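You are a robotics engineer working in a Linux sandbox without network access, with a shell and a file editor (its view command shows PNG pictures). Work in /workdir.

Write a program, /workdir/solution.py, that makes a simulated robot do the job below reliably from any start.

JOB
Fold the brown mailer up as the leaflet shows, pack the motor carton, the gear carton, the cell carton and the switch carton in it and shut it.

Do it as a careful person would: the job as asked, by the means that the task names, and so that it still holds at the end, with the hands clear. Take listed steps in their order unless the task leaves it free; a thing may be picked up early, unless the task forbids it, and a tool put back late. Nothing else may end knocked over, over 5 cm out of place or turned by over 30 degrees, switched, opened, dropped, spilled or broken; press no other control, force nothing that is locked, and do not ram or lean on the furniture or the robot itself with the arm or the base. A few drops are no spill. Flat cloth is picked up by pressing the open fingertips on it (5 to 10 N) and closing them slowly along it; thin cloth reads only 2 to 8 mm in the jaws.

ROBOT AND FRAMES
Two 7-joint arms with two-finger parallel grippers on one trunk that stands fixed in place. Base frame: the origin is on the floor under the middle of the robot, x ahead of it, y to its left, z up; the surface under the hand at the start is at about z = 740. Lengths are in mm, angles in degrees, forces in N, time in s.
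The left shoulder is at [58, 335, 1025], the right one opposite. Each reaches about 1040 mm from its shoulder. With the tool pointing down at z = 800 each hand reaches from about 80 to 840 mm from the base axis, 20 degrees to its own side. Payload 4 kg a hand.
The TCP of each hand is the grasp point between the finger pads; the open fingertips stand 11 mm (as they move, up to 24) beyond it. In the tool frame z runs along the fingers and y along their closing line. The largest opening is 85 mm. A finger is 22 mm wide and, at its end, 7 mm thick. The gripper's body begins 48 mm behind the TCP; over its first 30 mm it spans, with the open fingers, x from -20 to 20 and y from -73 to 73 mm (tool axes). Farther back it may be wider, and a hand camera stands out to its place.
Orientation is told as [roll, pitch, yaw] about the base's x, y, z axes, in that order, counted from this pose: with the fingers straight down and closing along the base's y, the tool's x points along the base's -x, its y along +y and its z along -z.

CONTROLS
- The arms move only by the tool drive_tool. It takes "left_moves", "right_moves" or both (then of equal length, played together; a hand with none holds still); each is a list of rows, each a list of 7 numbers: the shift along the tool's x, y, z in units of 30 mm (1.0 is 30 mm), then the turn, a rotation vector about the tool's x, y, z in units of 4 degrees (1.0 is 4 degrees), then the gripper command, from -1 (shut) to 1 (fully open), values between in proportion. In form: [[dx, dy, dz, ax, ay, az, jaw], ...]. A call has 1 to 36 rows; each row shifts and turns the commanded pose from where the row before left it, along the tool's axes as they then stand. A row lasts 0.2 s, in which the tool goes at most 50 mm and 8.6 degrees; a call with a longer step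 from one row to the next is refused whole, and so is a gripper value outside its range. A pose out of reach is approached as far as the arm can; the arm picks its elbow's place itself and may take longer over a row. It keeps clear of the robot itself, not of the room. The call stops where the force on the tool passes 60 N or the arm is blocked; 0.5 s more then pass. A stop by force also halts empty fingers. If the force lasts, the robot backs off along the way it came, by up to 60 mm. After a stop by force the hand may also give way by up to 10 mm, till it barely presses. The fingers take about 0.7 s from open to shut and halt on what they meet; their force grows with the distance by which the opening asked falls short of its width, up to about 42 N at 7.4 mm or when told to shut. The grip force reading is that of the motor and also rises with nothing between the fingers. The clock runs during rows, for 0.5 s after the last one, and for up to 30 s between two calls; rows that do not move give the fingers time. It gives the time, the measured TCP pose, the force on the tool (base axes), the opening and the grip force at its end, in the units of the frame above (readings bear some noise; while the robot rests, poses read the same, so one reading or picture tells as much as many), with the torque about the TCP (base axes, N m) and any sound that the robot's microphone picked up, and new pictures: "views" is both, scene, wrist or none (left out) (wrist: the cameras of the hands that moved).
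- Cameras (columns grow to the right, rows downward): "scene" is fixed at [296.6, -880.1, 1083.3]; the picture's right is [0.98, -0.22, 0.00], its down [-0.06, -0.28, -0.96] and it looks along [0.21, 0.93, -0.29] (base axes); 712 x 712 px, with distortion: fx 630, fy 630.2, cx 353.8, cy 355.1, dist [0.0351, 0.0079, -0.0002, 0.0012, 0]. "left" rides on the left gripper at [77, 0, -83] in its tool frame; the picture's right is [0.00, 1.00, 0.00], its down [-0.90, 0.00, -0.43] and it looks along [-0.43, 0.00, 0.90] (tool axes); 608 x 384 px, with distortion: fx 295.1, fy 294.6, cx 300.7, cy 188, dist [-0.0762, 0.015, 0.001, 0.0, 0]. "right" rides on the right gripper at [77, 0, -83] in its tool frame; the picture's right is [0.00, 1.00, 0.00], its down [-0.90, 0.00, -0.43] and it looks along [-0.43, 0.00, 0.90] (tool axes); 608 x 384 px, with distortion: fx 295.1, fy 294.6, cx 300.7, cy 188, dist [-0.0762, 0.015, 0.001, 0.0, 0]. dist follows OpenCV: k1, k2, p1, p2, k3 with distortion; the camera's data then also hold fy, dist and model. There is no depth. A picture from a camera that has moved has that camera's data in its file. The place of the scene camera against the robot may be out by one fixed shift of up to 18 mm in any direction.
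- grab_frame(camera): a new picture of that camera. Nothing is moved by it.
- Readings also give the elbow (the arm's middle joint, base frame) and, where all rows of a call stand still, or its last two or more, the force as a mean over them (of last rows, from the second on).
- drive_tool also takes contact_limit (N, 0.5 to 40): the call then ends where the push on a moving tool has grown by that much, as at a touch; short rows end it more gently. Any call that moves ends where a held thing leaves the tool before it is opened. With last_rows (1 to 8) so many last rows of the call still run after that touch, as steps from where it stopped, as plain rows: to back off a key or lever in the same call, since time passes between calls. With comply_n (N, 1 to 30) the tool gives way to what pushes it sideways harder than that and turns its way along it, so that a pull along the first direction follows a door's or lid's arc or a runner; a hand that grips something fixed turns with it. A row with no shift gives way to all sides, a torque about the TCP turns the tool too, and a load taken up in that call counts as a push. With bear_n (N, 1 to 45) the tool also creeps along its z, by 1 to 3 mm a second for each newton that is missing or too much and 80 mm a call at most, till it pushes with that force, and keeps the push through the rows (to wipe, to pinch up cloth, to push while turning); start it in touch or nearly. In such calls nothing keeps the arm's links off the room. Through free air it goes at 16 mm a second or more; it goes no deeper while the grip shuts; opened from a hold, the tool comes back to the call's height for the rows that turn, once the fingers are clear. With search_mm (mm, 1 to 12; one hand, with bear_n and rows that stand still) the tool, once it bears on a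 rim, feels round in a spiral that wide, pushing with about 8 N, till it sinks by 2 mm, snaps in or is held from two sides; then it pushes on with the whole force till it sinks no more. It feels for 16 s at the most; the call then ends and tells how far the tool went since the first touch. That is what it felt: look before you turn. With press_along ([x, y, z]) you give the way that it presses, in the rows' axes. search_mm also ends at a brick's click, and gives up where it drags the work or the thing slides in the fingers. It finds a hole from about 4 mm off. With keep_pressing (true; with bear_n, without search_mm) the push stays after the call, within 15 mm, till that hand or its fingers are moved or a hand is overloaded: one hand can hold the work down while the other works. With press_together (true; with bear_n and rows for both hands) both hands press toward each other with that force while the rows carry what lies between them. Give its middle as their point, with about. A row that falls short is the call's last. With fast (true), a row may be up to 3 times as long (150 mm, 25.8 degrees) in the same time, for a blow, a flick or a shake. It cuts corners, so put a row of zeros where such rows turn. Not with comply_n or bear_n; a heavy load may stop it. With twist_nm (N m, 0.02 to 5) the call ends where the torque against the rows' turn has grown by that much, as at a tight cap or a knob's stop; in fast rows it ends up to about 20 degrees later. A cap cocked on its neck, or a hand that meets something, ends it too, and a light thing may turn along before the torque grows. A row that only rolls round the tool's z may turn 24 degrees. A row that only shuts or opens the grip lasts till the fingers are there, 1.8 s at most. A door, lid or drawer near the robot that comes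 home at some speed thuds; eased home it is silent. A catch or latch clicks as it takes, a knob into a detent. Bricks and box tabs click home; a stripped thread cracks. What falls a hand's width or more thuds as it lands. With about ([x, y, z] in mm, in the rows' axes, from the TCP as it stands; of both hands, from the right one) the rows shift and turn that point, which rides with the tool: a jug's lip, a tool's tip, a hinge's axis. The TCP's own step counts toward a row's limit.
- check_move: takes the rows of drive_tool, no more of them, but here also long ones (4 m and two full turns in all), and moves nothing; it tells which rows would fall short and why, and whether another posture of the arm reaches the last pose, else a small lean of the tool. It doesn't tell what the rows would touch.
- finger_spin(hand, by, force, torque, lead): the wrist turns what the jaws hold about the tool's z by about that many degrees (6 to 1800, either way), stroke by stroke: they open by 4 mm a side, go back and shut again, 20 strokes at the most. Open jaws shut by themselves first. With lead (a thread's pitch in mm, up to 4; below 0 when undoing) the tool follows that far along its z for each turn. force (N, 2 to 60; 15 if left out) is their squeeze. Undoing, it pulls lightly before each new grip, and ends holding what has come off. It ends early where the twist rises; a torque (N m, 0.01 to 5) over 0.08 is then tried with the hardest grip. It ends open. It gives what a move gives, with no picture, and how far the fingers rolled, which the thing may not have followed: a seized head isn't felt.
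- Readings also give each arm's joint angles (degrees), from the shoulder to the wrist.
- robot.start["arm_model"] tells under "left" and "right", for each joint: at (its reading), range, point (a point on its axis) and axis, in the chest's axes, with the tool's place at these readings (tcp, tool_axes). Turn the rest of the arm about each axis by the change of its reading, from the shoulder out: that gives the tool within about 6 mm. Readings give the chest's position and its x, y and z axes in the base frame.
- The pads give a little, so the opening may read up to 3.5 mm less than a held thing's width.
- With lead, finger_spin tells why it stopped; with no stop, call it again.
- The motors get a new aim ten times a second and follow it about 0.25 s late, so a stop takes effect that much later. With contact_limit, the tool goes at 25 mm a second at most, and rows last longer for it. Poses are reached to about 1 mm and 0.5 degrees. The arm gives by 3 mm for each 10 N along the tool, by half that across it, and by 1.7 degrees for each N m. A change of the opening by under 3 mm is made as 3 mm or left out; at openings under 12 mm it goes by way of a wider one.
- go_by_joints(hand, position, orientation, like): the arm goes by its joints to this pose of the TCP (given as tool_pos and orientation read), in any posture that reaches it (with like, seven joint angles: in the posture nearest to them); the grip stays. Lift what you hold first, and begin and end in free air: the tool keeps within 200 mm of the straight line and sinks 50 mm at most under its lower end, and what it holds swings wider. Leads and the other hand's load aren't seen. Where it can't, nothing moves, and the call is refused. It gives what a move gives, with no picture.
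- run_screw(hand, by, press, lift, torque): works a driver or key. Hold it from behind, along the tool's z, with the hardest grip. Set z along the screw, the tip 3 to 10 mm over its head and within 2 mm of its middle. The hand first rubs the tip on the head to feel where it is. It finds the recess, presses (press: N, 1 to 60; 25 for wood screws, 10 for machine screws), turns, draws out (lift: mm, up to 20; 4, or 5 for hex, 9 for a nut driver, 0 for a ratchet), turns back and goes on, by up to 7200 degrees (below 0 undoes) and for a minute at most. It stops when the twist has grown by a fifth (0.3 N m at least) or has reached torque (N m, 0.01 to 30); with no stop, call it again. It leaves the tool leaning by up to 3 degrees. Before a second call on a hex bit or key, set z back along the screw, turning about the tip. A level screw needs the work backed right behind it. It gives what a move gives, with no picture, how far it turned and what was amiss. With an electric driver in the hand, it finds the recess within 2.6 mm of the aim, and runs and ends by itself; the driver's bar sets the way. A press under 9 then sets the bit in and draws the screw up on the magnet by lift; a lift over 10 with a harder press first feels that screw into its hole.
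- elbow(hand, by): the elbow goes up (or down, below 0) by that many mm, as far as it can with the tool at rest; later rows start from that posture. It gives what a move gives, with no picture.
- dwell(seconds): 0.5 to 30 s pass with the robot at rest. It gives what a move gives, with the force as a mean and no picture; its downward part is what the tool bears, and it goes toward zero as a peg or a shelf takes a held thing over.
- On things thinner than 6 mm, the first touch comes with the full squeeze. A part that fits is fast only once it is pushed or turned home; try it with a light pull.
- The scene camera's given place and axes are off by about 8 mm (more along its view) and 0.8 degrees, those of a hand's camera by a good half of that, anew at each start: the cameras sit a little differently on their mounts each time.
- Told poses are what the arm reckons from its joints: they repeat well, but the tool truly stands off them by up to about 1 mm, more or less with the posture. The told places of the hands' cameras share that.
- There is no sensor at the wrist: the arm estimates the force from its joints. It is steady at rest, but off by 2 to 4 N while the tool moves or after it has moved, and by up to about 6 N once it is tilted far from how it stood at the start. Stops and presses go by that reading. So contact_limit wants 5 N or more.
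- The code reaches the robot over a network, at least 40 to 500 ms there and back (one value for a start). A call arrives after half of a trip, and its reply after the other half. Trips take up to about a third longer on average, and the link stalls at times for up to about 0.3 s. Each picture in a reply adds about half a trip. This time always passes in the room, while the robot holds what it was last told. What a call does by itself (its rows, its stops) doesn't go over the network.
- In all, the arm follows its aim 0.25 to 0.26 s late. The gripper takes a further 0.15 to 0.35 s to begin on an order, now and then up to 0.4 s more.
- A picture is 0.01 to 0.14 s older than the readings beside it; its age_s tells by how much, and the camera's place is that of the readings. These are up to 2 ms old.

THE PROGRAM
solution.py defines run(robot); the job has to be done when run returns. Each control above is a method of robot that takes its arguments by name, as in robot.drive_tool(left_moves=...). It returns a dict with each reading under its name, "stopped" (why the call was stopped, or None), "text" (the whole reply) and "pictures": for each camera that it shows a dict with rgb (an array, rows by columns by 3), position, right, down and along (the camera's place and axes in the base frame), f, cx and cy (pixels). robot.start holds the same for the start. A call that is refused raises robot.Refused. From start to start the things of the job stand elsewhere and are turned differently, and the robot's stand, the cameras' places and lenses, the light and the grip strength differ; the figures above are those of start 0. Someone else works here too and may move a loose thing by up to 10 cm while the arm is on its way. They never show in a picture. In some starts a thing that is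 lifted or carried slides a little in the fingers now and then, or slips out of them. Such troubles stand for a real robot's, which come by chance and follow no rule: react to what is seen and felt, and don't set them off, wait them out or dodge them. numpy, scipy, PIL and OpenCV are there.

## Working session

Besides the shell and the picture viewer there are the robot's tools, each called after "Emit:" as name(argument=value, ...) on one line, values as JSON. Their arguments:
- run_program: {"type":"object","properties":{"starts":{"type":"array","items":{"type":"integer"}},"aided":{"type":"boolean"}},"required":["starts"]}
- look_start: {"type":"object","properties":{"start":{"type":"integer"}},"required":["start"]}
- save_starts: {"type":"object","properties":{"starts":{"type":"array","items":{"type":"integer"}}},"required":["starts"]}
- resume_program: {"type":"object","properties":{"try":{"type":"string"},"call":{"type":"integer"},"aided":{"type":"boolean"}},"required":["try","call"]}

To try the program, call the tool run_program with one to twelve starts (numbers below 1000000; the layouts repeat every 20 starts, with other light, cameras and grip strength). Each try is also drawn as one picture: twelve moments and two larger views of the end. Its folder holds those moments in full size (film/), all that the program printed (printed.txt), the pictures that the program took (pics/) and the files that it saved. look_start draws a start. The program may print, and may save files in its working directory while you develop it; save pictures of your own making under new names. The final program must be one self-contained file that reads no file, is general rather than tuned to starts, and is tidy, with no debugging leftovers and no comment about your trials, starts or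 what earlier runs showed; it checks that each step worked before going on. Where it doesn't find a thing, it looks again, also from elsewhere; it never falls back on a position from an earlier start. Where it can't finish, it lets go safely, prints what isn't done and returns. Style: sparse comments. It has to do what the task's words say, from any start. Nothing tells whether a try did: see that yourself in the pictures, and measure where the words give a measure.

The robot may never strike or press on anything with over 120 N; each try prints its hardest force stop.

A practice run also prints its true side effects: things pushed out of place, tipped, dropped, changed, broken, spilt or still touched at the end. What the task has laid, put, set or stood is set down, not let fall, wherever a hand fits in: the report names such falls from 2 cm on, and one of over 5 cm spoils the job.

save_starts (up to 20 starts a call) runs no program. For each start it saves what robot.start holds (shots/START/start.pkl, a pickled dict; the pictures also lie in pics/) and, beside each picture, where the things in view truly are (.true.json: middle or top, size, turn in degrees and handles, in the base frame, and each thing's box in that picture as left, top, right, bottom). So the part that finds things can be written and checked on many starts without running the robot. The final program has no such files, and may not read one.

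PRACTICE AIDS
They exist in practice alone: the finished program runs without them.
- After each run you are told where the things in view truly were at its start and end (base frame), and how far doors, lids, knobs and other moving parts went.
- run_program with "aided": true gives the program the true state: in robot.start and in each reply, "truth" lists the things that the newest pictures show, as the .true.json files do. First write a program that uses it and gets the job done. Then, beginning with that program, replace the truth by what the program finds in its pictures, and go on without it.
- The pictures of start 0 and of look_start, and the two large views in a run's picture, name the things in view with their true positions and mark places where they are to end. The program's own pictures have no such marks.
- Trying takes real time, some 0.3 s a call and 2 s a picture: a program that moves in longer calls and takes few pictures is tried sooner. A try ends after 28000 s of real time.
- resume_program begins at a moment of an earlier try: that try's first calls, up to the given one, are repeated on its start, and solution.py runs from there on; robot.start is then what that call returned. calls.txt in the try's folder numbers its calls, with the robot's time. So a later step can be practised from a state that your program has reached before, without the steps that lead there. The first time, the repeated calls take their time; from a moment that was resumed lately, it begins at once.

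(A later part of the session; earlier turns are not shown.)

```bash
cd /workdir && ls && cat mk.sh && wc -l core.py vis.py st.py dev.py
```

```text
__pycache__
chk.py
core.py
dev.py
ends.py
lg.py
lib.py
lib2.py
mk.sh
mock.py
mont.py
old
pics
pr.sh
res.sh
rp.py
runs
shots
solution.py
st.py
start0
t.py
vis.py
w
#!/bin/bash
# mk.sh [python statements appended to the dev build]   |   mk.sh final
cd /workdir
if [ "$1" = final ]; then cat core.py vis.py st.py > solution.py; else cat core.py vis.py st.py dev.py > solution.py; for s in "$@"; do echo "$s" >> solution.py; done; fi
python3 -m py_compile solution.py
  230 core.py
  259 vis.py
  686 st.py
  109 dev.py
 1284 total
```

```bash
cd /workdir && cat core.py
```

```text
"""Folds the mailer blank into a box, packs the four cartons in it and shuts it.

A pose is (place, axes, opening). A hand h is 1 for the right and -1 for the left. The mailer's frame lies on
the table under the middle of its floor, with x to its right and y toward its lid.
"""
import re
from collections import defaultdict
from contextlib import suppress
from functools import partial

import cv2
import numpy as np
from scipy.optimize import least_squares
from scipy.spatial.transform import Rotation as Rot

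HAND = {1: 'right', -1: 'left'}
DOWN = np.diag([-1.0, 1.0, -1.0])
WAIT = [(None, None, None)]
TABLE = 740


class Failed(Exception):
    pass


def A(*v):
    return np.array(v, float)


def cs(a):
    return np.cos(np.radians(a)), np.sin(np.radians(a))


def rx(a):
    c, s = cs(a)
    return A((1, 0, 0), (0, c, -s), (0, s, c))


def ry(a):
    c, s = cs(a)
    return A((c, 0, s), (0, 1, 0), (-s, 0, c))


def rz(a):
    c, s = cs(a)
    return A((c, -s, 0), (s, c, 0), (0, 0, 1))


def axes(z, x):
    z = A(*z) / np.linalg.norm(z)
    x = A(*x) - z * (A(*x) @ z)
    x /= np.linalg.norm(x)
    return np.c_[x, np.cross(z, x), z]


def tip_length(w):
    return np.sqrt(57.5 ** 2 - (w / 2 - 5.7) ** 2) - 33


def tip(p, R, w=0, side=None):
    """Pose that puts the middle of the fingertips, or the pad's end on the given side, at p."""
    q = A(*p) - tip_length(w) * R[:, 2]
    if side is not None:
        q -= R[:, 1] * np.sign(R[:, 1] @ A(*side)) * w / 2
    return q, R, w


def shifted(pose, *d, w=None):
    return pose[0] + A(*d), pose[1], pose[2] if w is None else w


def backed(pose, d, w=None):
    return shifted(pose, *(-d * pose[1][:, 2]), w=w)


def turned(pose, R, about):
    return A(*about) + R @ (pose[0] - A(*about)), R @ pose[1], pose[2]


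class Frame:
    """A frame on the table. Called with poses in it, it gives them in the base frame."""

    def __init__(self, x, y, yaw, z=TABLE):
        self.o, self.yaw, self.M = A(x, y, z), yaw, rz(yaw)

    def __call__(self, *way):
        return [(self.o + self.M @ p, self.M @ R, w) for p, R, w in way]

    def place(self, p):
        return self.o + np.asarray(p) @ self.M.T

    def local(self, p):
        return (np.asarray(p) - self.o) @ self.M

    def near(self, other, mm, degrees):
        return np.linalg.norm(self.o - other.o) < mm and abs(self.yaw - other.yaw) < degrees

    def toward(self, other, n, pivot=(0, 110, 0)):
        """Frames from this one to the other, in which the pivot goes straight."""
        for t in np.linspace(0, 1, n):
            yaw = self.yaw + t * (other.yaw - self.yaw)
            x, y, z = (1 - t) * self.place(pivot) + t * other.place(pivot) - rz(yaw) @ pivot
            yield Frame(x, y, yaw, z)


class Bot:
    def __init__(self, robot):
        self.robot, self.last, self.clicks, self.views = robot, robot.start, 0, []
        self.home = Frame(484, 0, -90)
        self.camera_error, self.casts = {h: np.zeros(6) for h in HAND}, {h: [] for h in HAND}
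        self.pose = {h: (*self.measured(h), min(self.width(h), 85)) for h in HAND}

    def call(self, control, **arguments):
        try:
            self.last = {**self.last, **getattr(self.robot, control)(**arguments)}
        except self.robot.Refused as why:
            self.sync(HAND)
            raise Failed(why)
        self.clicks += ''.join(re.findall('heard.*', self.last['text'])).count('click')
        return self.last

    def measured(self, h):
        turn = Rot.from_euler('xyz', self.last[HAND[h] + '_orientation'], degrees=True)
        return A(*self.last[HAND[h] + '_tool_pos']), turn.as_matrix() @ DOWN

    def width(self, h):
        return float(self.last[HAND[h] + '_grip_width'])

    def check_grip(self, h, what, least, most):
        if not least <= self.width(h) <= most:
            raise Failed(f'{what} is not in the {HAND[h]} hand')

    def sync(self, hands):
        for h in hands:
            self.pose[h] = *self.measured(h), self.pose[h][2]

    def steps(self, ways, v, turn):
        now, out = {h: self.pose[h] for h in ways}, []
        for k in range(max(map(len, ways.values()))):
            to = {h: tuple(b if a is None else a for a, b in zip(way[min(k, len(way) - 1)], now[h]))
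                  for h, way in ways.items()}
            rv = {h: Rot.from_matrix(now[h][1].T @ to[h][1]).as_rotvec() for h in ways}
            n = int(np.ceil(max(max(np.linalg.norm(to[h][0] - now[h][0]) / v,
                                    np.degrees(np.linalg.norm(rv[h])) / turn, 1e-3) for h in ways)))
            for t in np.arange(1, n + 1) / n:
                out.append({h: (now[h][0] + t * (to[h][0] - now[h][0]),
                                now[h][1] @ Rot.from_rotvec(t * rv[h]).as_matrix(),
                                now[h][2] + t * (to[h][2] - now[h][2])) for h in ways})
            now = to
        return out

    def send(self, steps, **options):
        rows = defaultdict(list)
        for step in steps:
            for h, (p, R, w) in step.items():
                q, Q, _ = self.pose[h]
                turn = Rot.from_matrix(Q.T @ R).as_rotvec(degrees=True)
                row = np.r_[Q.T @ (p - q) / 30, turn / 4, np.clip(w / 42.5 - 1, -1, 1)]
                rows[HAND[h] + '_moves'].append(row.tolist())
                self.pose[h] = p, R, w
        return self.call('drive_tool', **rows, **options)['stopped']

    def go(self, h, way=None, v=45, turn=8.5, **options):
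        """Follows one hand's way, or a dict of ways, by v mm and turn degrees a row. False if a touch ended it."""
        ways = h if way is None else {h: way}
        todo, stops = self.steps(ways, v, turn), 0
        while todo:
            why = self.send(todo[:36], **options)
            if not why:
                todo = todo[36:]
                if any(np.linalg.norm(self.measured(h)[0] - self.pose[h][0]) > 40 for h in ways):
                    self.sync(ways)
                    raise Failed('a hand fell short of its way')
                continue
            self.sync(HAND)
            row, stops = re.search(r'row (\d+)', why), stops + 1
            if stops > 4 or not row or not re.search('left the tool|blocked', why):
                if 'contact_limit' in options:
                    return False
                raise Failed(why)
            todo = todo[min(int(row.group(1)), len(todo)) - 1:]
            todo = self.steps({h: [step[h] for step in todo] for h in ways}, v * 1.05, 8.55)
        if 'bear_n' in options:
            self.sync(ways)
        return True

    def by(self, h, *d, w=None):
        return [shifted(self.pose[h], *d, w=w)]

    def posture(self, h, p, R, inward):
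        """Joint angles for a pose, with the upper arm turned in by so much and the wrist unflipped."""
        model, chest = self.robot.start['arm_model'][HAND[h]], A(*self.robot.start['chest position'])

        def tool(q):
            Q, t = np.eye(3), chest
            for point, axis, angle in zip(model['point'], model['axis'], np.radians(q - model['at'])):
                J = Rot.from_rotvec(A(*axis) * angle).as_matrix()
                t, Q = t + Q @ (point - J @ point), Q @ J
            return Q @ model['tcp'] + t, Q @ np.transpose(model['tool_axes'])

        def miss(rest, p, R):
            t, Q = tool(np.r_[inward, rest])
            return np.r_[t - p, 200 * Rot.from_matrix(R.T @ Q).as_rotvec()]

        q = A(inward, 35, -15, 90, 10, 60, 70)
        p0, R0 = tool(q)
        turn = Rot.from_matrix(R0.T @ R).as_rotvec()
        for t in (0.25, 0.5, 0.75, 1):
            aim = p0 + t * (p - p0), R0 @ Rot.from_rotvec(t * turn).as_matrix()
            q[1:] = least_squares(miss, q[1:], args=aim, max_nfev=8).x
        return (q + 180) % 360 - 180

    def swing(self, h, F, pose, inward=0):
        """Goes to a pose in free air by the joints, so that the elbow stays up and off the room's walls."""
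        (p, R, _), = F(pose)
        angles = Rot.from_matrix(R @ DOWN.T).as_euler('xyz', degrees=True)
        self.call('go_by_joints', hand=HAND[h], position=p.tolist(), orientation=angles.tolist(),
                  like=self.posture(h, p, R, inward).tolist())
        self.sync(HAND if self.last['stopped'] else [h])
        if np.linalg.norm(self.pose[h][0] - p) > 15:
            raise Failed(self.last['stopped'] or 'a hand fell short of its place')

    def wait(self, seconds):
        self.call('dwell', seconds=seconds)

    def view(self, h):
        picture = self.call('grab_frame', camera=HAND[h])['pictures'][HAND[h]]
        view = View(picture, self.camera_error[h], self.casts[h], [(*self.measured(g), self.width(g)) for g in HAND])
        self.views = self.views[-2:] + [view]
        return view
```

```bash
cd /workdir && cat vis.py
```

```text
# Sight. A shape is a list of convex solids, each given by its corners.

CARTONS = dict(motor=(58, 36, 22), gear=(48, 36, 20), cell=(56, 32, 18), switch=(52, 34, 18))
COLOURS = dict(motor=(50, 1.0), gear=(128, 0.3), cell=(217, 0.44), switch=(5, 0.62))  # hue, strength
EAR = (85, 58.5), (139, 58.5), (139, 98), (112, 112), (85, 113)
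WING = (77.2, 117), (100, 131), (115, 148), (127, 168), (127, 203), (77.2, 220)
FINGER = (6, 13, 16), (8, -6, 20), (16, -32, 28), (25, -55, 32)  # balls that cover it: y, z, radius


def panel(outline, *folds):
    X = np.array([(u, v, z) for u, v in outline for z in (0, 2.8)], float)
    for R, u, v in folds:
        X = (X - (u, v, 1.4)) @ R.T + (u, v, 1.4)
    return X


def mirrored(*half):
    return [*half, *[(-u, v) for u, v in half]]


def panels(a):
    """The mailer's shape for these angles of its creases. Wall 1 is the back one, wall -1 the front one."""
    wall = {e: (rx(e * a['wall', e]), 0, e * 56.5) for e in (1, -1)}
    lid = (rx(a['lid']), 0, 114.7), wall[1]
    shape = [panel(mirrored((88.2, -56.5), (88.2, 56.5))),
             panel(mirrored((77.2, 114.7), (77.2, 224.4)), *lid),
             panel(mirrored((73, 224.4), (73, 258), (68, 270), (56, 275.5)), (rx(a['tuck']), 0, 224.4), *lid)]
    shape += [panel(mirrored((85, e * 56.5), (85, e * 114.1 + 0.6)), wall[e]) for e in wall]
    for h in HAND:
        shape.append(panel([(h * u, v) for u, v in WING], (ry(-h * a['wing', h]), h * 77.2, 0), *lid))
        shape += [panel([(h * u, e * v) for u, v in EAR], (ry(-h * a['ear', e, h]), h * 85, 0), wall[e]) for e in wall]
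        folds = []
        for crease, *ends in (('outer', (88.2, 58), (146.2, 58)), ('top', (146.2, 55.5), (153.1, 55.5)),
                              ('inner', (153.1, 55.5), (210, 52))):
            folds.insert(0, (ry(-h * a[crease, h]), h * ends[0][0], 0))
            shape.append(panel([(h * u, e * v) for u, v in ends for e in wall], *folds))
    return shape


def block(length, width, height):
    return np.array([(u * length, v * width, z) for u in (-0.5, 0.5) for v in (-0.5, 0.5) for z in (0, height)])


class View:
    """A hand camera's picture. Its error holds what the camera's told place (mm) and axes (degrees) are out by,
    and casts gathers the colour casts of that camera's pictures."""

    def __init__(self, picture, error, casts, hands):
        self.picture, self.error, self.rgb = picture, error, picture['rgb']
        self.place = A(*picture['position'])
        self.axes = np.c_[picture['right'], picture['down'], picture['along']]
        self.free = np.ones(self.rgb.shape[:2], np.uint8)
        for p, R, w in hands:
            balls = [(0, s * (w / 2 + y), z, r) for s in (1, -1) for y, z, r in FINGER]
            for *q, r in balls + [(80, 0, -92, 38)] + [(0, 0, z, 55) for z in range(-90, -340, -40)]:
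                if self.scale(p + R @ q) * picture['f'] > r + 5:
                    middle = np.clip(self.project(p + R @ q), -5000, 5000).astype(int)
                    cv2.circle(self.free, middle.tolist(), int(r / self.scale(p + R @ q)), 0, -1)
        logs = np.log(cv2.GaussianBlur(self.rgb.astype(np.float32), (0, 0), 0.7) + 10)
        tint = logs - logs.mean(2, keepdims=True)
        plain = tint[self.free > 0]
        casts.append(np.median(plain[np.ptp(plain, axis=1) <= np.percentile(np.ptp(plain, axis=1), 60)], axis=0))
        self.tint = tint - np.median(casts, axis=0)
        self.brown = np.clip((self.tint[..., 0] - self.tint[..., 2]) / 0.6, 0, 1)

    def scale(self, X):
        """Millimetres to a pixel at these points."""
        return (X - self.place) @ self.axes[:, 2] / self.picture['f']

    def project(self, X):
        d = ((X - self.place) @ self.axes - self.error[:3]) @ Rot.from_rotvec(self.error[3:], degrees=True).as_matrix()
        x, y = (d[..., k] / np.maximum(d[..., 2], 5) for k in (0, 1))
        P, r = self.picture, np.minimum(x * x + y * y, 3)
        k1, k2, p1, p2, k3 = P['dist']
        s = 1 + r * (k1 + r * (k2 + r * k3))
        return np.stack([P['f'] * (x * s + 2 * p1 * x * y + p2 * (r + 2 * x * x)) + P['cx'],
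                         P['fy'] * (y * s + 2 * p2 * x * y + p1 * (r + 2 * y * y)) + P['cy']], -1)

    def on_plane(self, pixel, z):
        start = self.place + self.axes[:, 2] * 100
        return np.r_[least_squares(lambda xy: self.project(np.r_[xy, z]) - pixel, self.shadow(start, z)).x, z]

    def shadow(self, X, z=TABLE):
        """Where the lines of sight through points meet a level plane."""
        d = X - self.place
        return self.place[:2] + d[..., :2] * (z - self.place[2]) / np.minimum(d[..., 2:], -10)

    def sample(self, image, q):
        q = np.clip(q, -1000, 3000).astype(np.float32)
        return cv2.remap(image, q[..., 0], q[..., 1], cv2.INTER_LINEAR)

    def cover(self, F, shape):
        """The picture's pixels that the shape would fill."""
        mask = np.zeros_like(self.free)
        for X in shape:
            corners = np.clip(self.project(F.place(X)), -3000, 3000) * 8
            cv2.fillConvexPoly(mask, cv2.convexHull(corners.astype(np.int32)), 1, shift=3)
        return mask

    def edges(self, F, shape, reach):
        """Points on the shape's outline (as weights of its corners), the card's edges next to them, their normals,
        and how many points were in sight."""
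        corners, first, rows = F.place(np.vstack(shape)), 0, []
        for X in shape:
            hull = first + cv2.convexHull(self.shadow(F.place(X)).astype(np.float32), returnPoints=False)[:, 0]
            first += len(X)
            for i, j in zip(hull, np.roll(hull, -1)):
                n = int(np.linalg.norm(corners[i] - corners[j]) / 5)
                rows += [(i, j, (k + 0.5) / n) for k in range(n)]
        i, j, t = (np.array(column) for column in zip(*rows))
        weights = np.eye(first)[i] * (1 - t[:, None]) + np.eye(first)[j] * t[:, None]
        q = self.project(weights @ corners)
        normal = (self.project(weights @ corners + 0.02 * (corners[j] - corners[i])) - q)[:, ::-1] * (-1, 1)
        normal /= np.linalg.norm(normal, axis=1, keepdims=True) + 1e-9
        seen = self.sample(self.free * (1 - self.cover(F, shape)) * 255, (q + 3 * normal)[None])[0] > 250
        seen &= self.sample(self.free, (q - 4 * normal)[None])[0] > 0
        t = np.arange(-reach - 2.5, reach + 2.6, 0.25)
        profile = self.sample(self.brown, q[:, None] + t[:, None] * normal[:, None])
        fall = cv2.filter2D(profile, -1, np.r_[np.ones(10), 0, -np.ones(10)][None] / 10)[:, 10:-10]
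        best = fall.argmax(1)
        found = seen & (fall.max(1) > 0.35) & (best > 0) & (best < fall.shape[1] - 1)
        return weights[found], (q + t[best + 10, None] * normal)[found], normal[found], seen.sum()


class Mailer:
    """What is known of the mailer: its frame, the angles of its creases, and which of them are loose."""

    def __init__(self, F):
        self.F, self.angles, self.loose, self.first_views = F, defaultdict(float), [], []

    def expect(self, angles, loose=True):
        self.angles.update(angles)
        self.loose = [key for key in self.loose if key not in angles] + list(angles) * loose

    def search(self, views, reach, turn, cell=5):
        """Takes the frame within reach in which the shape best covers the brown of the pictures."""
        F, shape, half, span = self.F, panels(self.angles), 75, int(reach / cell)
        grid = np.arange(-half - span, half + span + 1) * cell
        X = np.stack(np.broadcast_arrays(F.o[0] + grid, F.o[1] + grid[:, None], TABLE), -1)
        maps, best = [view.sample((view.brown - 0.6) * view.free, view.project(X)) for view in views], -np.inf
        for yaw in F.yaw + np.arange(-turn, turn + 1, 4):
            score = 0
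            for view, brown in zip(views, maps):
                mask = np.zeros((2 * half + 1,) * 2, np.float32)
                for Y in shape:
                    corners = (view.shadow(Frame(*F.o[:2], yaw).place(Y)) - F.o[:2]) / cell + half
                    cv2.fillConvexPoly(mask, cv2.convexHull((corners * 8).astype(np.int32)), 1, shift=3)
                score = score + cv2.matchTemplate(brown, 2 * mask - cv2.dilate(mask, np.ones((11, 11))), cv2.TM_CCORR)
            _, top, _, at = cv2.minMaxLoc(score)
            if top > best:
                best, self.F = top, Frame(*F.o[:2] + (A(*at) - span) * cell, yaw)

    def bend(self, views):
        """Turns one loose crease after the other to where the shape best covers the brown."""
        gains = [(view.brown - 0.5) * view.free for view in views]

        def score(key, by):
            angles = self.angles.copy()
            angles[key] += by
            shape = panels(angles)
            return sum(gain[view.cover(self.F, shape) > 0].sum() for view, gain in zip(views, gains)) - 3 * abs(by)

        for turns in ((0, -80, -60, -45, -30, -20, -10, 10, 20, 35), (0, -10, -5, 5, 10)):
            for key in self.loose:
                self.angles[key] += max((by for by in turns if -20 < self.angles[key] + by < 125 or not by),
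                                        key=lambda by: score(key, by))

    def fit(self, views, calibrate=False):
        """Draws the shape's outline onto the card's edges; gives the share of it that agrees."""
        errors, n = list({id(view.error): view.error for view in views}.values()) * calibrate, 4 + len(self.loose)
        spread = np.r_[30, 30, 10, 1, [6] * len(self.loose), [4, 4, 4, 0.5, 0.5, 0.5] * len(errors)]
        prior = np.r_[self.F.o[:2], self.F.yaw, 0, [self.angles[key] for key in self.loose], np.zeros(6 * len(errors))]
        x = np.concatenate([prior[:n], *errors])

        def gaps(x):
            self.F = Frame(*x[:3])
            self.angles.update(zip(self.loose, x[4:n]))
            for k, error in enumerate(errors):
                error[:] = x[n + 6 * k:][:6]
            corners = self.F.place(np.vstack(panels(self.angles)))
            return np.concatenate([((view.project(weights @ corners) - q) * normal).sum(1) + x[3]
                                   for view, (weights, q, normal, _) in zip(views, found)])

        for reach in (12, 8, 4, 3):
            found = [view.edges(self.F, panels(self.angles), reach) for view in views]
            x = least_squares(lambda x: np.r_[np.arcsinh(gaps(x) * 3 / reach) * reach / 3, (x - prior) / spread],
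                              x, x_scale=spread, max_nfev=8).x
            off = np.abs(gaps(x))
        corners = self.F.place(np.vstack(panels(self.angles)))
        scale = np.concatenate([view.scale(row[0] @ corners) for view, row in zip(views, found)])
        return ((off < 1.5) | (off * scale < 2.2)).sum() / max(sum(row[-1] for row in found), 40)

    def refine(self, views):
        """Learns the cameras' errors better from close pictures, if the blank still lies as in the first ones."""
        first, self.first_views = self.first_views, []
        F, errors = self.F, [view.error.copy() for view in views]
        if first and self.fit(first) > self.fit(first + views, calibrate=True) + 0.04:
            self.F = F
            for view, error in zip(views, errors):
                view.error[:] = error

    def see(self, views):
        """Finds the mailer near where it was, or else farther off. False if the pictures don't bear it out."""
        F, angles = self.F, self.angles.copy()
        for reach in (0, 140):
            if reach:
                self.search(views, reach, 40)
            self.bend(views)
            if self.fit(views) > 0.6:
                return True
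            self.F, self.angles = F, angles.copy()
        return False


def blobs(view, name):
    """Convex outlines of the patches that have a carton's colour."""
    hue, strength = COLOURS[name]
    r, g, b = np.moveaxis(view.tint, -1, 0)
    colour = (r - (g + b) / 2 + 0.866j * (g - b)) * np.exp(-1j * np.radians(hue))
    in_hue = np.abs(np.angle(colour)) < (0.33 if hue < 90 else 0.6)
    for level in (0.25, 0.38, 0.52, 0.65):
        mask = in_hue & (colour.real - 0.8 * np.abs(colour.imag) > level * strength)
        mask = cv2.morphologyEx(mask.astype(np.uint8), cv2.MORPH_CLOSE, np.ones((3, 3)))
        for contour in cv2.findContours(mask, cv2.RETR_EXTERNAL, cv2.CHAIN_APPROX_SIMPLE)[0]:
            hull = cv2.convexHull(contour)[:, 0]
            if cv2.contourArea(hull) > 150:
                yield hull


class Carton(Frame):
    """A carton's frame (x along its length), its size as it lies, and how badly the picture fits that, in mm."""

    def __init__(self, x, y, yaw, foot, size, misfit):
        super().__init__(x, y, yaw, foot)
        self.size, self.misfit = size, misfit


def find_carton(view, name, foot=TABLE + 4):
    """The carton, flat or on its side, or None."""
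    def fit(hull, size):
        def gaps(x):
            corners = view.project(Frame(*x[:3], foot).place(block(*size)))
            return ((corners @ ways).max(0) - (hull @ ways).max(0) + x[3]) * scale

        middle = view.on_plane(hull.mean(0), foot + 10)
        scale = view.scale(middle)
        if not 600 < cv2.contourArea(hull) * scale ** 2 < 7000:
            return None
        start = min(([*middle[:2], yaw, 0] for yaw in range(0, 180, 15)), key=lambda x: np.var(gaps(x)))
        x = least_squares(gaps, start, loss='soft_l1', max_nfev=15).x
        misfit = np.sqrt(np.mean(gaps(x) ** 2)) + max(abs(x[3]) - 1.5, 0) * scale + (size[2] > size[1]) / 2
        return Carton(*x[:3], foot, size, misfit) if misfit < 3 else None

    (length, width, height), ways = CARTONS[name], np.array(cs(np.arange(0, 360, 15)))
    sizes = (length, width, height), (length, height, width)
    fits = [fit(hull, size) for hull in blobs(view, name) for size in sizes]
    return min(filter(None, fits), key=lambda C: C.misfit, default=None)
```

```bash
cd /workdir && sed -n 1,350p st.py
```

```text
# Poses and looks

HINGE, LID, TUCK = A(0, 56.5, 1.4), A(0, 56.5, 59.6), A(0, 56.5, 169.3)
FRONT, BACK = ('wall', -1), ('wall', 1)


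def ray(a):
    return A(0, -cs(a)[0], cs(a)[1])


def slope(a):
    return ray(90 - a)


def wall_tool(h, phi, lean=0):
    """Fingers along a front wall that stands at phi, camera to the middle."""
    return rx(90 - phi) @ ry(h * lean) @ axes((0, 0, -1), (-h, 0, 0))


def side_tool(h, tilt, ahead=0):
    """Camera to the front, wrist leaning to the hand's own side and swung to the front."""
    return rz(-h * ahead) @ ry(h * tilt) @ axes((0, 0, -1), (0, -1, 0))


def parked(h):
    return A(310 * h, -20, 320), wall_tool(h, 90), 0


def park(b, *hands):
    for h in hands:
        b.swing(h, b.home, parked(h))


def lookout(R, aim, far=400, w=0):
    return A(*aim) - R @ A(77 - 0.23 * far, 0, 0.97 * far - 83), R, w


def side_views(b, F, hands=HAND, far=400):
    """Parked hands lean in for a picture each of what lies at F, with their jaws open and out of the way."""
    E = Frame(*F.o[:2], -90)
    b.go({h: b.by(h, 0, 0, 0, w=85) + E(lookout(wall_tool(h, 90, 30), (20 * h, 10, 30), far, 85)) + WAIT
          for h in hands})
    views = [b.view(h) for h in hands]
    b.go({h: b.by(h, 0, 0, 0, w=0) + b.home(parked(h)) for h in hands})
    return views


def front_views(b, F):
    for h in HAND:
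        b.swing(h, Frame(*F.o[:2], -90), lookout(side_tool(h, 0), (120 * h, 0, 0), 430), 6)
    views = [b.view(h) for h in HAND]
    park(b, *HAND)
    return views


def look(b, m):
    if not (m.see(side_views(b, m.F)) or m.see(front_views(b, b.home)) or m.see(side_views(b, b.home, far=480))):
        raise Failed('the mailer is not found in the shape it should have')


def best_of(views, name):
    return min(filter(None, [find_carton(view, name) for view in views]), key=lambda C: C.misfit, default=None)


def seek(b, names):
    """Rough frames of these cartons."""
    found = {}
    for u, v in ((0, 0), (0, 130), (0, -110), (-170, 0), (60, 0)):
        b.go({h: b.home(shifted(parked(h), u * h, v, 0)) for h in HAND})
        views = [b.view(h) for h in HAND]
        for name in names:
            C = best_of(views, name)
            if C and (name not in found or C.misfit < found[name].misfit):
                found[name] = C
        if len(found) == len(names):
            b.go({h: b.home(parked(h)) for h in HAND})
            return found
    raise Failed('not found: the carton of the ' + ', '.join(set(names) - set(found)))


def survey(b):
    """Chooses the place of work between the trays, finds the blank, and learns the cameras' errors from it."""
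    park(b, *HAND)
    cartons = seek(b, CARTONS)
    ys = sorted(C.o[1] for C in cartons.values())
    middle = sum(max(zip(ys, ys[1:]), key=np.diff)) / 2
    b.home = Frame(b.home.o[0], np.clip(np.clip(middle, -45, 75), middle - 45, middle + 45), -90)
    m = Mailer(b.home)
    for _ in range(3):
        views = side_views(b, m.F) + front_views(b, m.F)
        m.F = b.home
        m.search(views, 260, 180)
        if m.fit(views, calibrate=True) > 0.7:
            m.first_views = views
            return m, cartons
        m.F = b.home
        for error in b.camera_error.values():
            error[:] = 0
    raise Failed('the blank is not found')


def press(b, F, h, P, *drag, force=25, via=(0, 0, 40)):
    b.go(h, F(shifted(P, *via), P))
    b.go(h, WAIT * 2 + F(*[shifted(P, u, v, 0) for u, v in drag]) + WAIT,
         bear_n=force, press_along=(-P[1][2]).tolist(), keep_pressing=True)


def on_front(h, phi, w=0, u=58, lean=10):
    return tip(A(h * u, -56.5, 1.4) + 26 * ray(phi), wall_tool(h, phi, lean), w)


def hold_front(b, F, h, phi, *where):
    P = on_front(h, phi, 45 if phi == 90 else 60, *where)
    b.swing(h, F, backed(P, 110), -5)
    b.go(h, F(backed(P, 55)))
    b.go(h, F(P, on_front(h, phi, 0, *where)) + WAIT * 3, v=20)
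    b.check_grip(h, 'the front wall', 1.5, 5)


def slide(b, m, h, pose, to):
    """Hand h, which holds the mailer at this pose, moves it over the table to another frame."""
    b.go(h, [E(pose)[0] for E in m.F.toward(to, 5, (0, 0, 0))], v=20, turn=4)
    m.F = to
    return to


def leave_front(b, F, h, phi, *where):
    P = on_front(h, phi, 30 if phi == 90 else 50, *where)
    clear = tip((140 * h, -75, 150), wall_tool(h, 90), 30)
    b.go(h, F(on_front(h, phi, 0, *where), P) + WAIT * 2 + F(backed(P, 50), backed(P, 70), clear))


# Front and back wall

def on_arc(h, a, phi, sink=0, w=0):
    """Holding the front wall at phi while the floor stands at a about the back crease."""
    return shifted(on_front(h, phi, w, lean=0), *(A(0, 113, 0) + (113 - sink) * ray(a)))


def presser(h, back):
    return tip((30 * h, 98, 9), ry(20 * h) @ rx(-back) @ axes((0, 0, -1), (0, 1, 0)))


def lift_front(b, m, h):
    """The other hand bears on the back wall. Hand h lifts the front edge by friction till the floor stays up,
    then gets a finger under it and pinches the front wall."""
    def edge(a, r, z=0):
        return tip(HINGE + A(h * 32, 0, z) + r * ray(a), wall_tool(h, 85), 60, (0, -1, 0))

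    def under(a, r, w):
        return tip(HINGE + A(h * 58, 0, 0) + r * ray(a) - 29 * ray(80), wall_tool(h, 80), w, (0, -1, 0))

    B = presser(-h, 4)
    for _ in range(3):
        F = m.F
        b.go({h: F(edge(0, 178, 130)), -h: F(shifted(B, -45 * h, 0, 120))})
        views = [b.view(g) for g in HAND]
        m.refine(views)
        if not m.see(views):
            raise Failed('the blank is no longer under the hands')
        if m.F.near(F, 8, 3):
            break
    F = m.F
    b.go({h: F(edge(0, 178, 30)), -h: F(shifted(B, 0, 0, 40))})
    press(b, F, -h, B, (0, -6))
    m.expect({FRONT: 25, BACK: 0})
    b.go(h, F(edge(0, 178, 5), edge(0, 178, -3.2)) + WAIT + F(edge(0, 163, -3.2)) + WAIT, v=9)
    b.go(h, F(*[edge(a, 163 + a / 40, -1) for a in (2, 6, 12, 20, 30, 40, 50, 60, 70, 78)]), v=31)
    b.go(h, F(edge(76, 195), edge(55, 215), shifted(under(22, 196, 85), 0, 0, 50), under(22, 196, 85)))
    b.go(h, F(under(30, 170, 85), under(40, 169, 70), under(50, 169, 48), under(58, 169, 30), under(64, 169, 16),
              on_arc(h, 62, 77)) + WAIT * 3, v=10)
    b.check_grip(h, 'the front wall', 1.5, 5)
    b.go(h, F(on_arc(h, 48, 72), on_arc(h, 32, 68)), v=25)
    b.go(-h, b.by(-h, 0, 0, 30) + b.by(-h, 0, 0, 100) + b.home(shifted(parked(-h), 0, 0, -60)))


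def crease_walls(b, m):
    """Carries the blank by its front wall, folds the floor over the back crease and lays it down at home."""
    h = 1 if m.F.yaw > -118 else -1
    if m.angles[FRONT] > 30:
        hold_front(b, m.F, h, 60, 58, 0)
    else:
        lift_front(b, m, h)
    yaw, B, held = -90 - 35 * h, presser(-h, 20), on_arc(h, 32, 68)
    x, y, _ = A(np.clip(m.F.place((0, 60, 0))[0] - 20, 400, 442), b.home.o[1], 0) - rz(yaw) @ A(0, 45, 0)
    G = Frame(x, y, yaw)

    def arc(*rows):
        return [on_arc(h, *row) for row in rows]

    b.go(h, [E(shifted(held, 0, 0, 40))[0] for E in m.F.toward(G, 7)] + G(held), v=30, turn=6)
    m.F = G
    b.check_grip(h, 'the front wall', 1.5, 5)
    b.swing(-h, G, shifted(presser(-h, 0), -60 * h, 0, 150), 0)
    press(b, G, -h, B)
    b.go(h, G(*arc((48, 72), (60, 76), (70, 80, 1), (78, 86, 2), (86, 92, 4), (93, 96, 6))))
    b.go(-h, b.by(-h, 0, 0, 18) + G(shifted(B, 0, 12, 40), shifted(presser(-h, 0), -110 * h, 20, 170)), v=30)
    b.go(h, G(*arc((102, 100, 6), (112, 105, 6), (122, 110, 5), (131, 115, 3), (139, 119, 1), (146, 122))))
    m.expect({FRONT: 65, BACK: 72, 'lid': 0})
    park(b, -h)
    b.wait(2)
    b.go(h, G(*arc((130, 112), (115, 100, -2), (100, 90, -4), (85, 84, -4), (70, 80, -2), (55, 78), (40, 78),
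                   (25, 80))))
    b.go(h, [E(on_arc(h, 25, 80, -8))[0] for E in G.toward(b.home, 5, (0, 0, 0))]
         + b.home(*arc((25, 80), (12, 84), (0, 90), (0, 108))), v=30, turn=6)
    m.F = b.home
    b.check_grip(h, 'the front wall', 1.5, 5)
    b.wait(4)
    leave_front(b, b.home, h, 76)
    park(b, h)


# Ears and side walls

def ear_path(h, e):
    way = []
    for t in np.linspace(0, 145, 9):
        c, s = cs(t)
        n, R = A(h * s, e * c, 0), side_tool(h, 45, 8 + 17 * t / 145 if e > 0 else 0)
        reach = max(-n @ R @ (x, y, z) for x in (-11, 11) for y, z in ((-7, 0), (7, 0), (-13, -6), (13, -6)))
        way.append(tip(A(85 * h, 56.5 * e, 24) + 36 * A(h * c, -e * s, 0) + (1.4 + reach) * n, R))
    return way


def fold_ears(b, F, h):
    P, Q = ear_path(h, 1), ear_path(h, -1)
    b.swing(h, F, shifted(P[0], 70 * h, 10, 130), 6)
    b.go(h, F(shifted(P[0], 55 * h, 16, 20), shifted(P[0], 35 * h, 16, 0), shifted(P[0], 0, 14, 0)))
    b.go(h, F(*P) + WAIT * 3, v=15)
    b.go(h, F(shifted(P[-1], 25 * h, -5, 10), shifted(P[-1], 75 * h, -25, 45),
              shifted(Q[0], 35 * h, -14, 45), shifted(Q[0], 0, -12, 0)))
    b.go(h, F(*Q) + WAIT * 3, v=15)
    b.go(h, F(shifted(Q[-1], 25 * h, 5, 10), shifted(Q[-1], 75 * h, 5, 50), shifted(Q[-1], 130 * h, 20, 105)))


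def under_side(h, *rows):
    return [tip((h * u, 0, z), side_tool(h, tilt), w, (-h, 0, 0)) for u, z, tilt, w in rows]


def crease_side(b, m, h):
    """Hand h folds its side's ears in, gets under the side while the other lifts the box, and creases it."""
    where = 16, 15
    hold = on_front(-h, 80, 0, *where)
    hold_front(b, m.F, -h, 76, *where)
    F = slide(b, m, -h, on_front(-h, 93, 0, *where), b.home)
    m.expect({('ear', 1, h): 75, ('ear', -1, h): 80})
    fold_ears(b, F, h)
    m.expect({('outer', h): 42})
    lifted = shifted(turned(hold, ry(-5 * h), (0, 0, 0)), 0, 0, 42)
    b.go({-h: F(hold, lifted), h: F(*under_side(h, (232, 130, 42, 0)))})
    b.go(h, F(*under_side(h, (228, 32, 42, 0), (222, 21, 42, 0), (192, 18, 45, 0))))
    b.go({-h: F(shifted(hold, 0, 0, 20), shifted(hold, 0, 0, -1)),
          h: F(*under_side(h, (188, 24, 47, 0), (174, 36, 51, 0)))}, v=8)
    b.go(h, F(*under_side(h, (152, 57, 55, 0), (130, 70, 56, 0), (106, 74, 58, 0), (81, 72, 59, 0))) + WAIT * 18, v=12)
    b.go(h, F(*under_side(h, (130, 68, 56, 0), (165, 52, 55, 0), (215, 57, 50, 0), (235, 140, 45, 0))))
    leave_front(b, F, -h, 76, *where)
    park(b, *HAND)


def on_side(h, u=85, z=22, w=0):
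    return tip((h * u, 10, z), axes((0, *cs(-55)), (0, 1, 0)), w)


def leave_side(b, F, h, P):
    b.go(h, F(P) + WAIT * 2 + F(shifted(P, 0, -25, 75), shifted(P, 70 * h, -50, 130)))


def lock_frame(b, h):
    """Where hand h can roll its side without its wrist's limit driving its elbow at the other arm."""
    x, y, _ = b.home.o
    return Frame(x, max(y - 50, -45) if h > 0 else y + 10, 12 * h - 90)


def square(b, m, h):
    """Hand h drags the back wall upright by its ear and bears on both ears; the other clamps the far ears' tips."""
    hold_front(b, m.F, -h, 76)
    F = slide(b, m, -h, on_front(-h, 87.4), lock_frame(b, h))
    P = tip((92 * h, 20, 66), wall_tool(h, 90, 6), 66)
    b.swing(h, F, shifted(P, 40 * h, -20, 110), -5)
    b.go(h, F(shifted(P, -32 * h, -8, 50)))
    press(b, F, h, P, (-4 * h, -8), (-7 * h, -17), (-7 * h, -27), (-7 * h, -23), force=14, via=(-32 * h, -2, 2))
    b.go(h, WAIT * 5, bear_n=20, press_along=(-P[1][2]).tolist(), keep_pressing=True)
    P = on_front(-h, 90, 50)
    b.go(-h, F(P) + WAIT * 2 + F(shifted(backed(P, 45), 0, -10, 0), shifted(backed(P, 80), -60 * h, -20, 30)))
    P = on_side(-h, 88, w=34)
    b.swing(-h, F, shifted(P, -30 * h, -50, 130), -5)
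    b.go(-h, F(shifted(P, 0, -25, 70), P))
    b.go(-h, F(on_side(-h, w=20), on_side(-h)) + WAIT * 3, v=5)
    b.check_grip(-h, 'the pair of ears', 1.5, 7)
    if not 68 < F.local(b.measured(h)[0])[2] < 75:
        raise Failed('the fingers do not bear on the upright ears')
    b.go(h, b.by(h, 0, 0, 20) + b.by(h, *F.M @ (60 * h, -30, 100)))


def press_with_palm(b, F, h, clicks):
    """Leans the jaws along the rolled wall, so that the palm bears on its top while they squeeze its tabs in."""
    def leaning(z, w, lean=42):
        return A(h * 84.7, lean / 3, z), rx(lean) @ side_tool(h, 0), w

    b.go(h, F(leaning(42, 15, 0), leaning(44, 15, 21), leaning(47, 15)), turn=4)
    for z in (18, 15, 15):
        if b.clicks < clicks:
            b.go(h, F(leaning(44, 16), leaning(44, 6)) + WAIT * 3, v=8)
            b.go(h, F(leaning(z, 6)) + WAIT * 12, v=5)
    b.go(h, F(leaning(30, 30), leaning(47, 30), leaning(115, 30), shifted(leaning(170, 30), 100 * h, -50, 0)), v=20)


def roll(b, m, h):
    """Raises the outer wall, rolls the inner one over the ears between the open jaws, and snaps its tabs home."""
    def over(tilt, w, u=92, z=30):
        return tip((h * u, 0, z), side_tool(h, tilt), w, (h, 0, 0))

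    def deep(z, tilt, w):
        return tip(A(h * 90, 0, z + 36) + 36 * side_tool(h, tilt)[:, 2], side_tool(h, tilt), w, (h, 0, 0))

    F, z = m.F, np.clip(122 * cs(m.angles['outer', h])[1] - 20, 18, 40)
    m.expect({('outer', h): 90, ('top', h): 86, ('inner', h): 94})
    b.swing(h, F, under_side(h, (228, 150, 45, 0))[0], 6)
    b.go(h, F(*under_side(h, (228, z + 20, 46, 0), (212, z + 2, 46, 0), (186, z, 47, 0), (174, 38, 51, 0))))
    b.go(h, F(*under_side(h, (152, 57, 55, 0), (130, 72, 56, 22), (110, 80, 58, 42), (88, 82, 59, 50))) + WAIT, v=10)
    b.go(h, F(over(58, 50), over(47, 50), over(38, 46), over(30, 42), over(22, 37), over(12, 33)) + WAIT * 5
         + F(over(2, 27), over(-2, 31, 91, 14)), v=10, turn=4)
    b.go(h, F(deep(15, 1, 23), deep(17, 2, 15)) + WAIT * 2, v=2)
    clicks = b.clicks
    b.go(h, F(deep(16, -5, 15), deep(15, -8, 15), deep(14, -11, 15), deep(13, -14, 15), deep(12, -16, 15)), turn=0.8)
    for z, tilt in ((12, -16), (10, -12)):
        if b.clicks < clicks + 2:
            b.go(h, F(deep(z, tilt, 15)) + WAIT * 10, turn=0.8)
    if b.clicks < clicks + 2:
        return press_with_palm(b, F, h, clicks + 2)
    P = tip((h * 84.7, 0, 16), side_tool(h, 0), 40)
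    b.go(h, F(deep(12, -10, 30), P, shifted(P, 0, 0, 65)))
    P = tip((h * 84.7, 0, 67), side_tool(h, 0))
    b.go(h, F(shifted(P, 0, 0, 15)) + WAIT * 2)
    press(b, F, h, P, force=20)
    b.go(h, F(shifted(P, 0, 0, 20), shifted(P, 90 * h, -30, 110)))


def lock_first(b, m, h):
    square(b, m, h)
    m.expect({FRONT: 89, BACK: 89, ('ear', 1, h): 90, ('ear', -1, h): 90})
    roll(b, m, h)
    leave_side(b, m.F, -h, on_side(-h, 87, w=28))
    park(b, *HAND)


def lock_second(b, m, h):
    P, held = on_side(-h, 84.7, 17, 45), on_side(-h, 84.7, 17)
```

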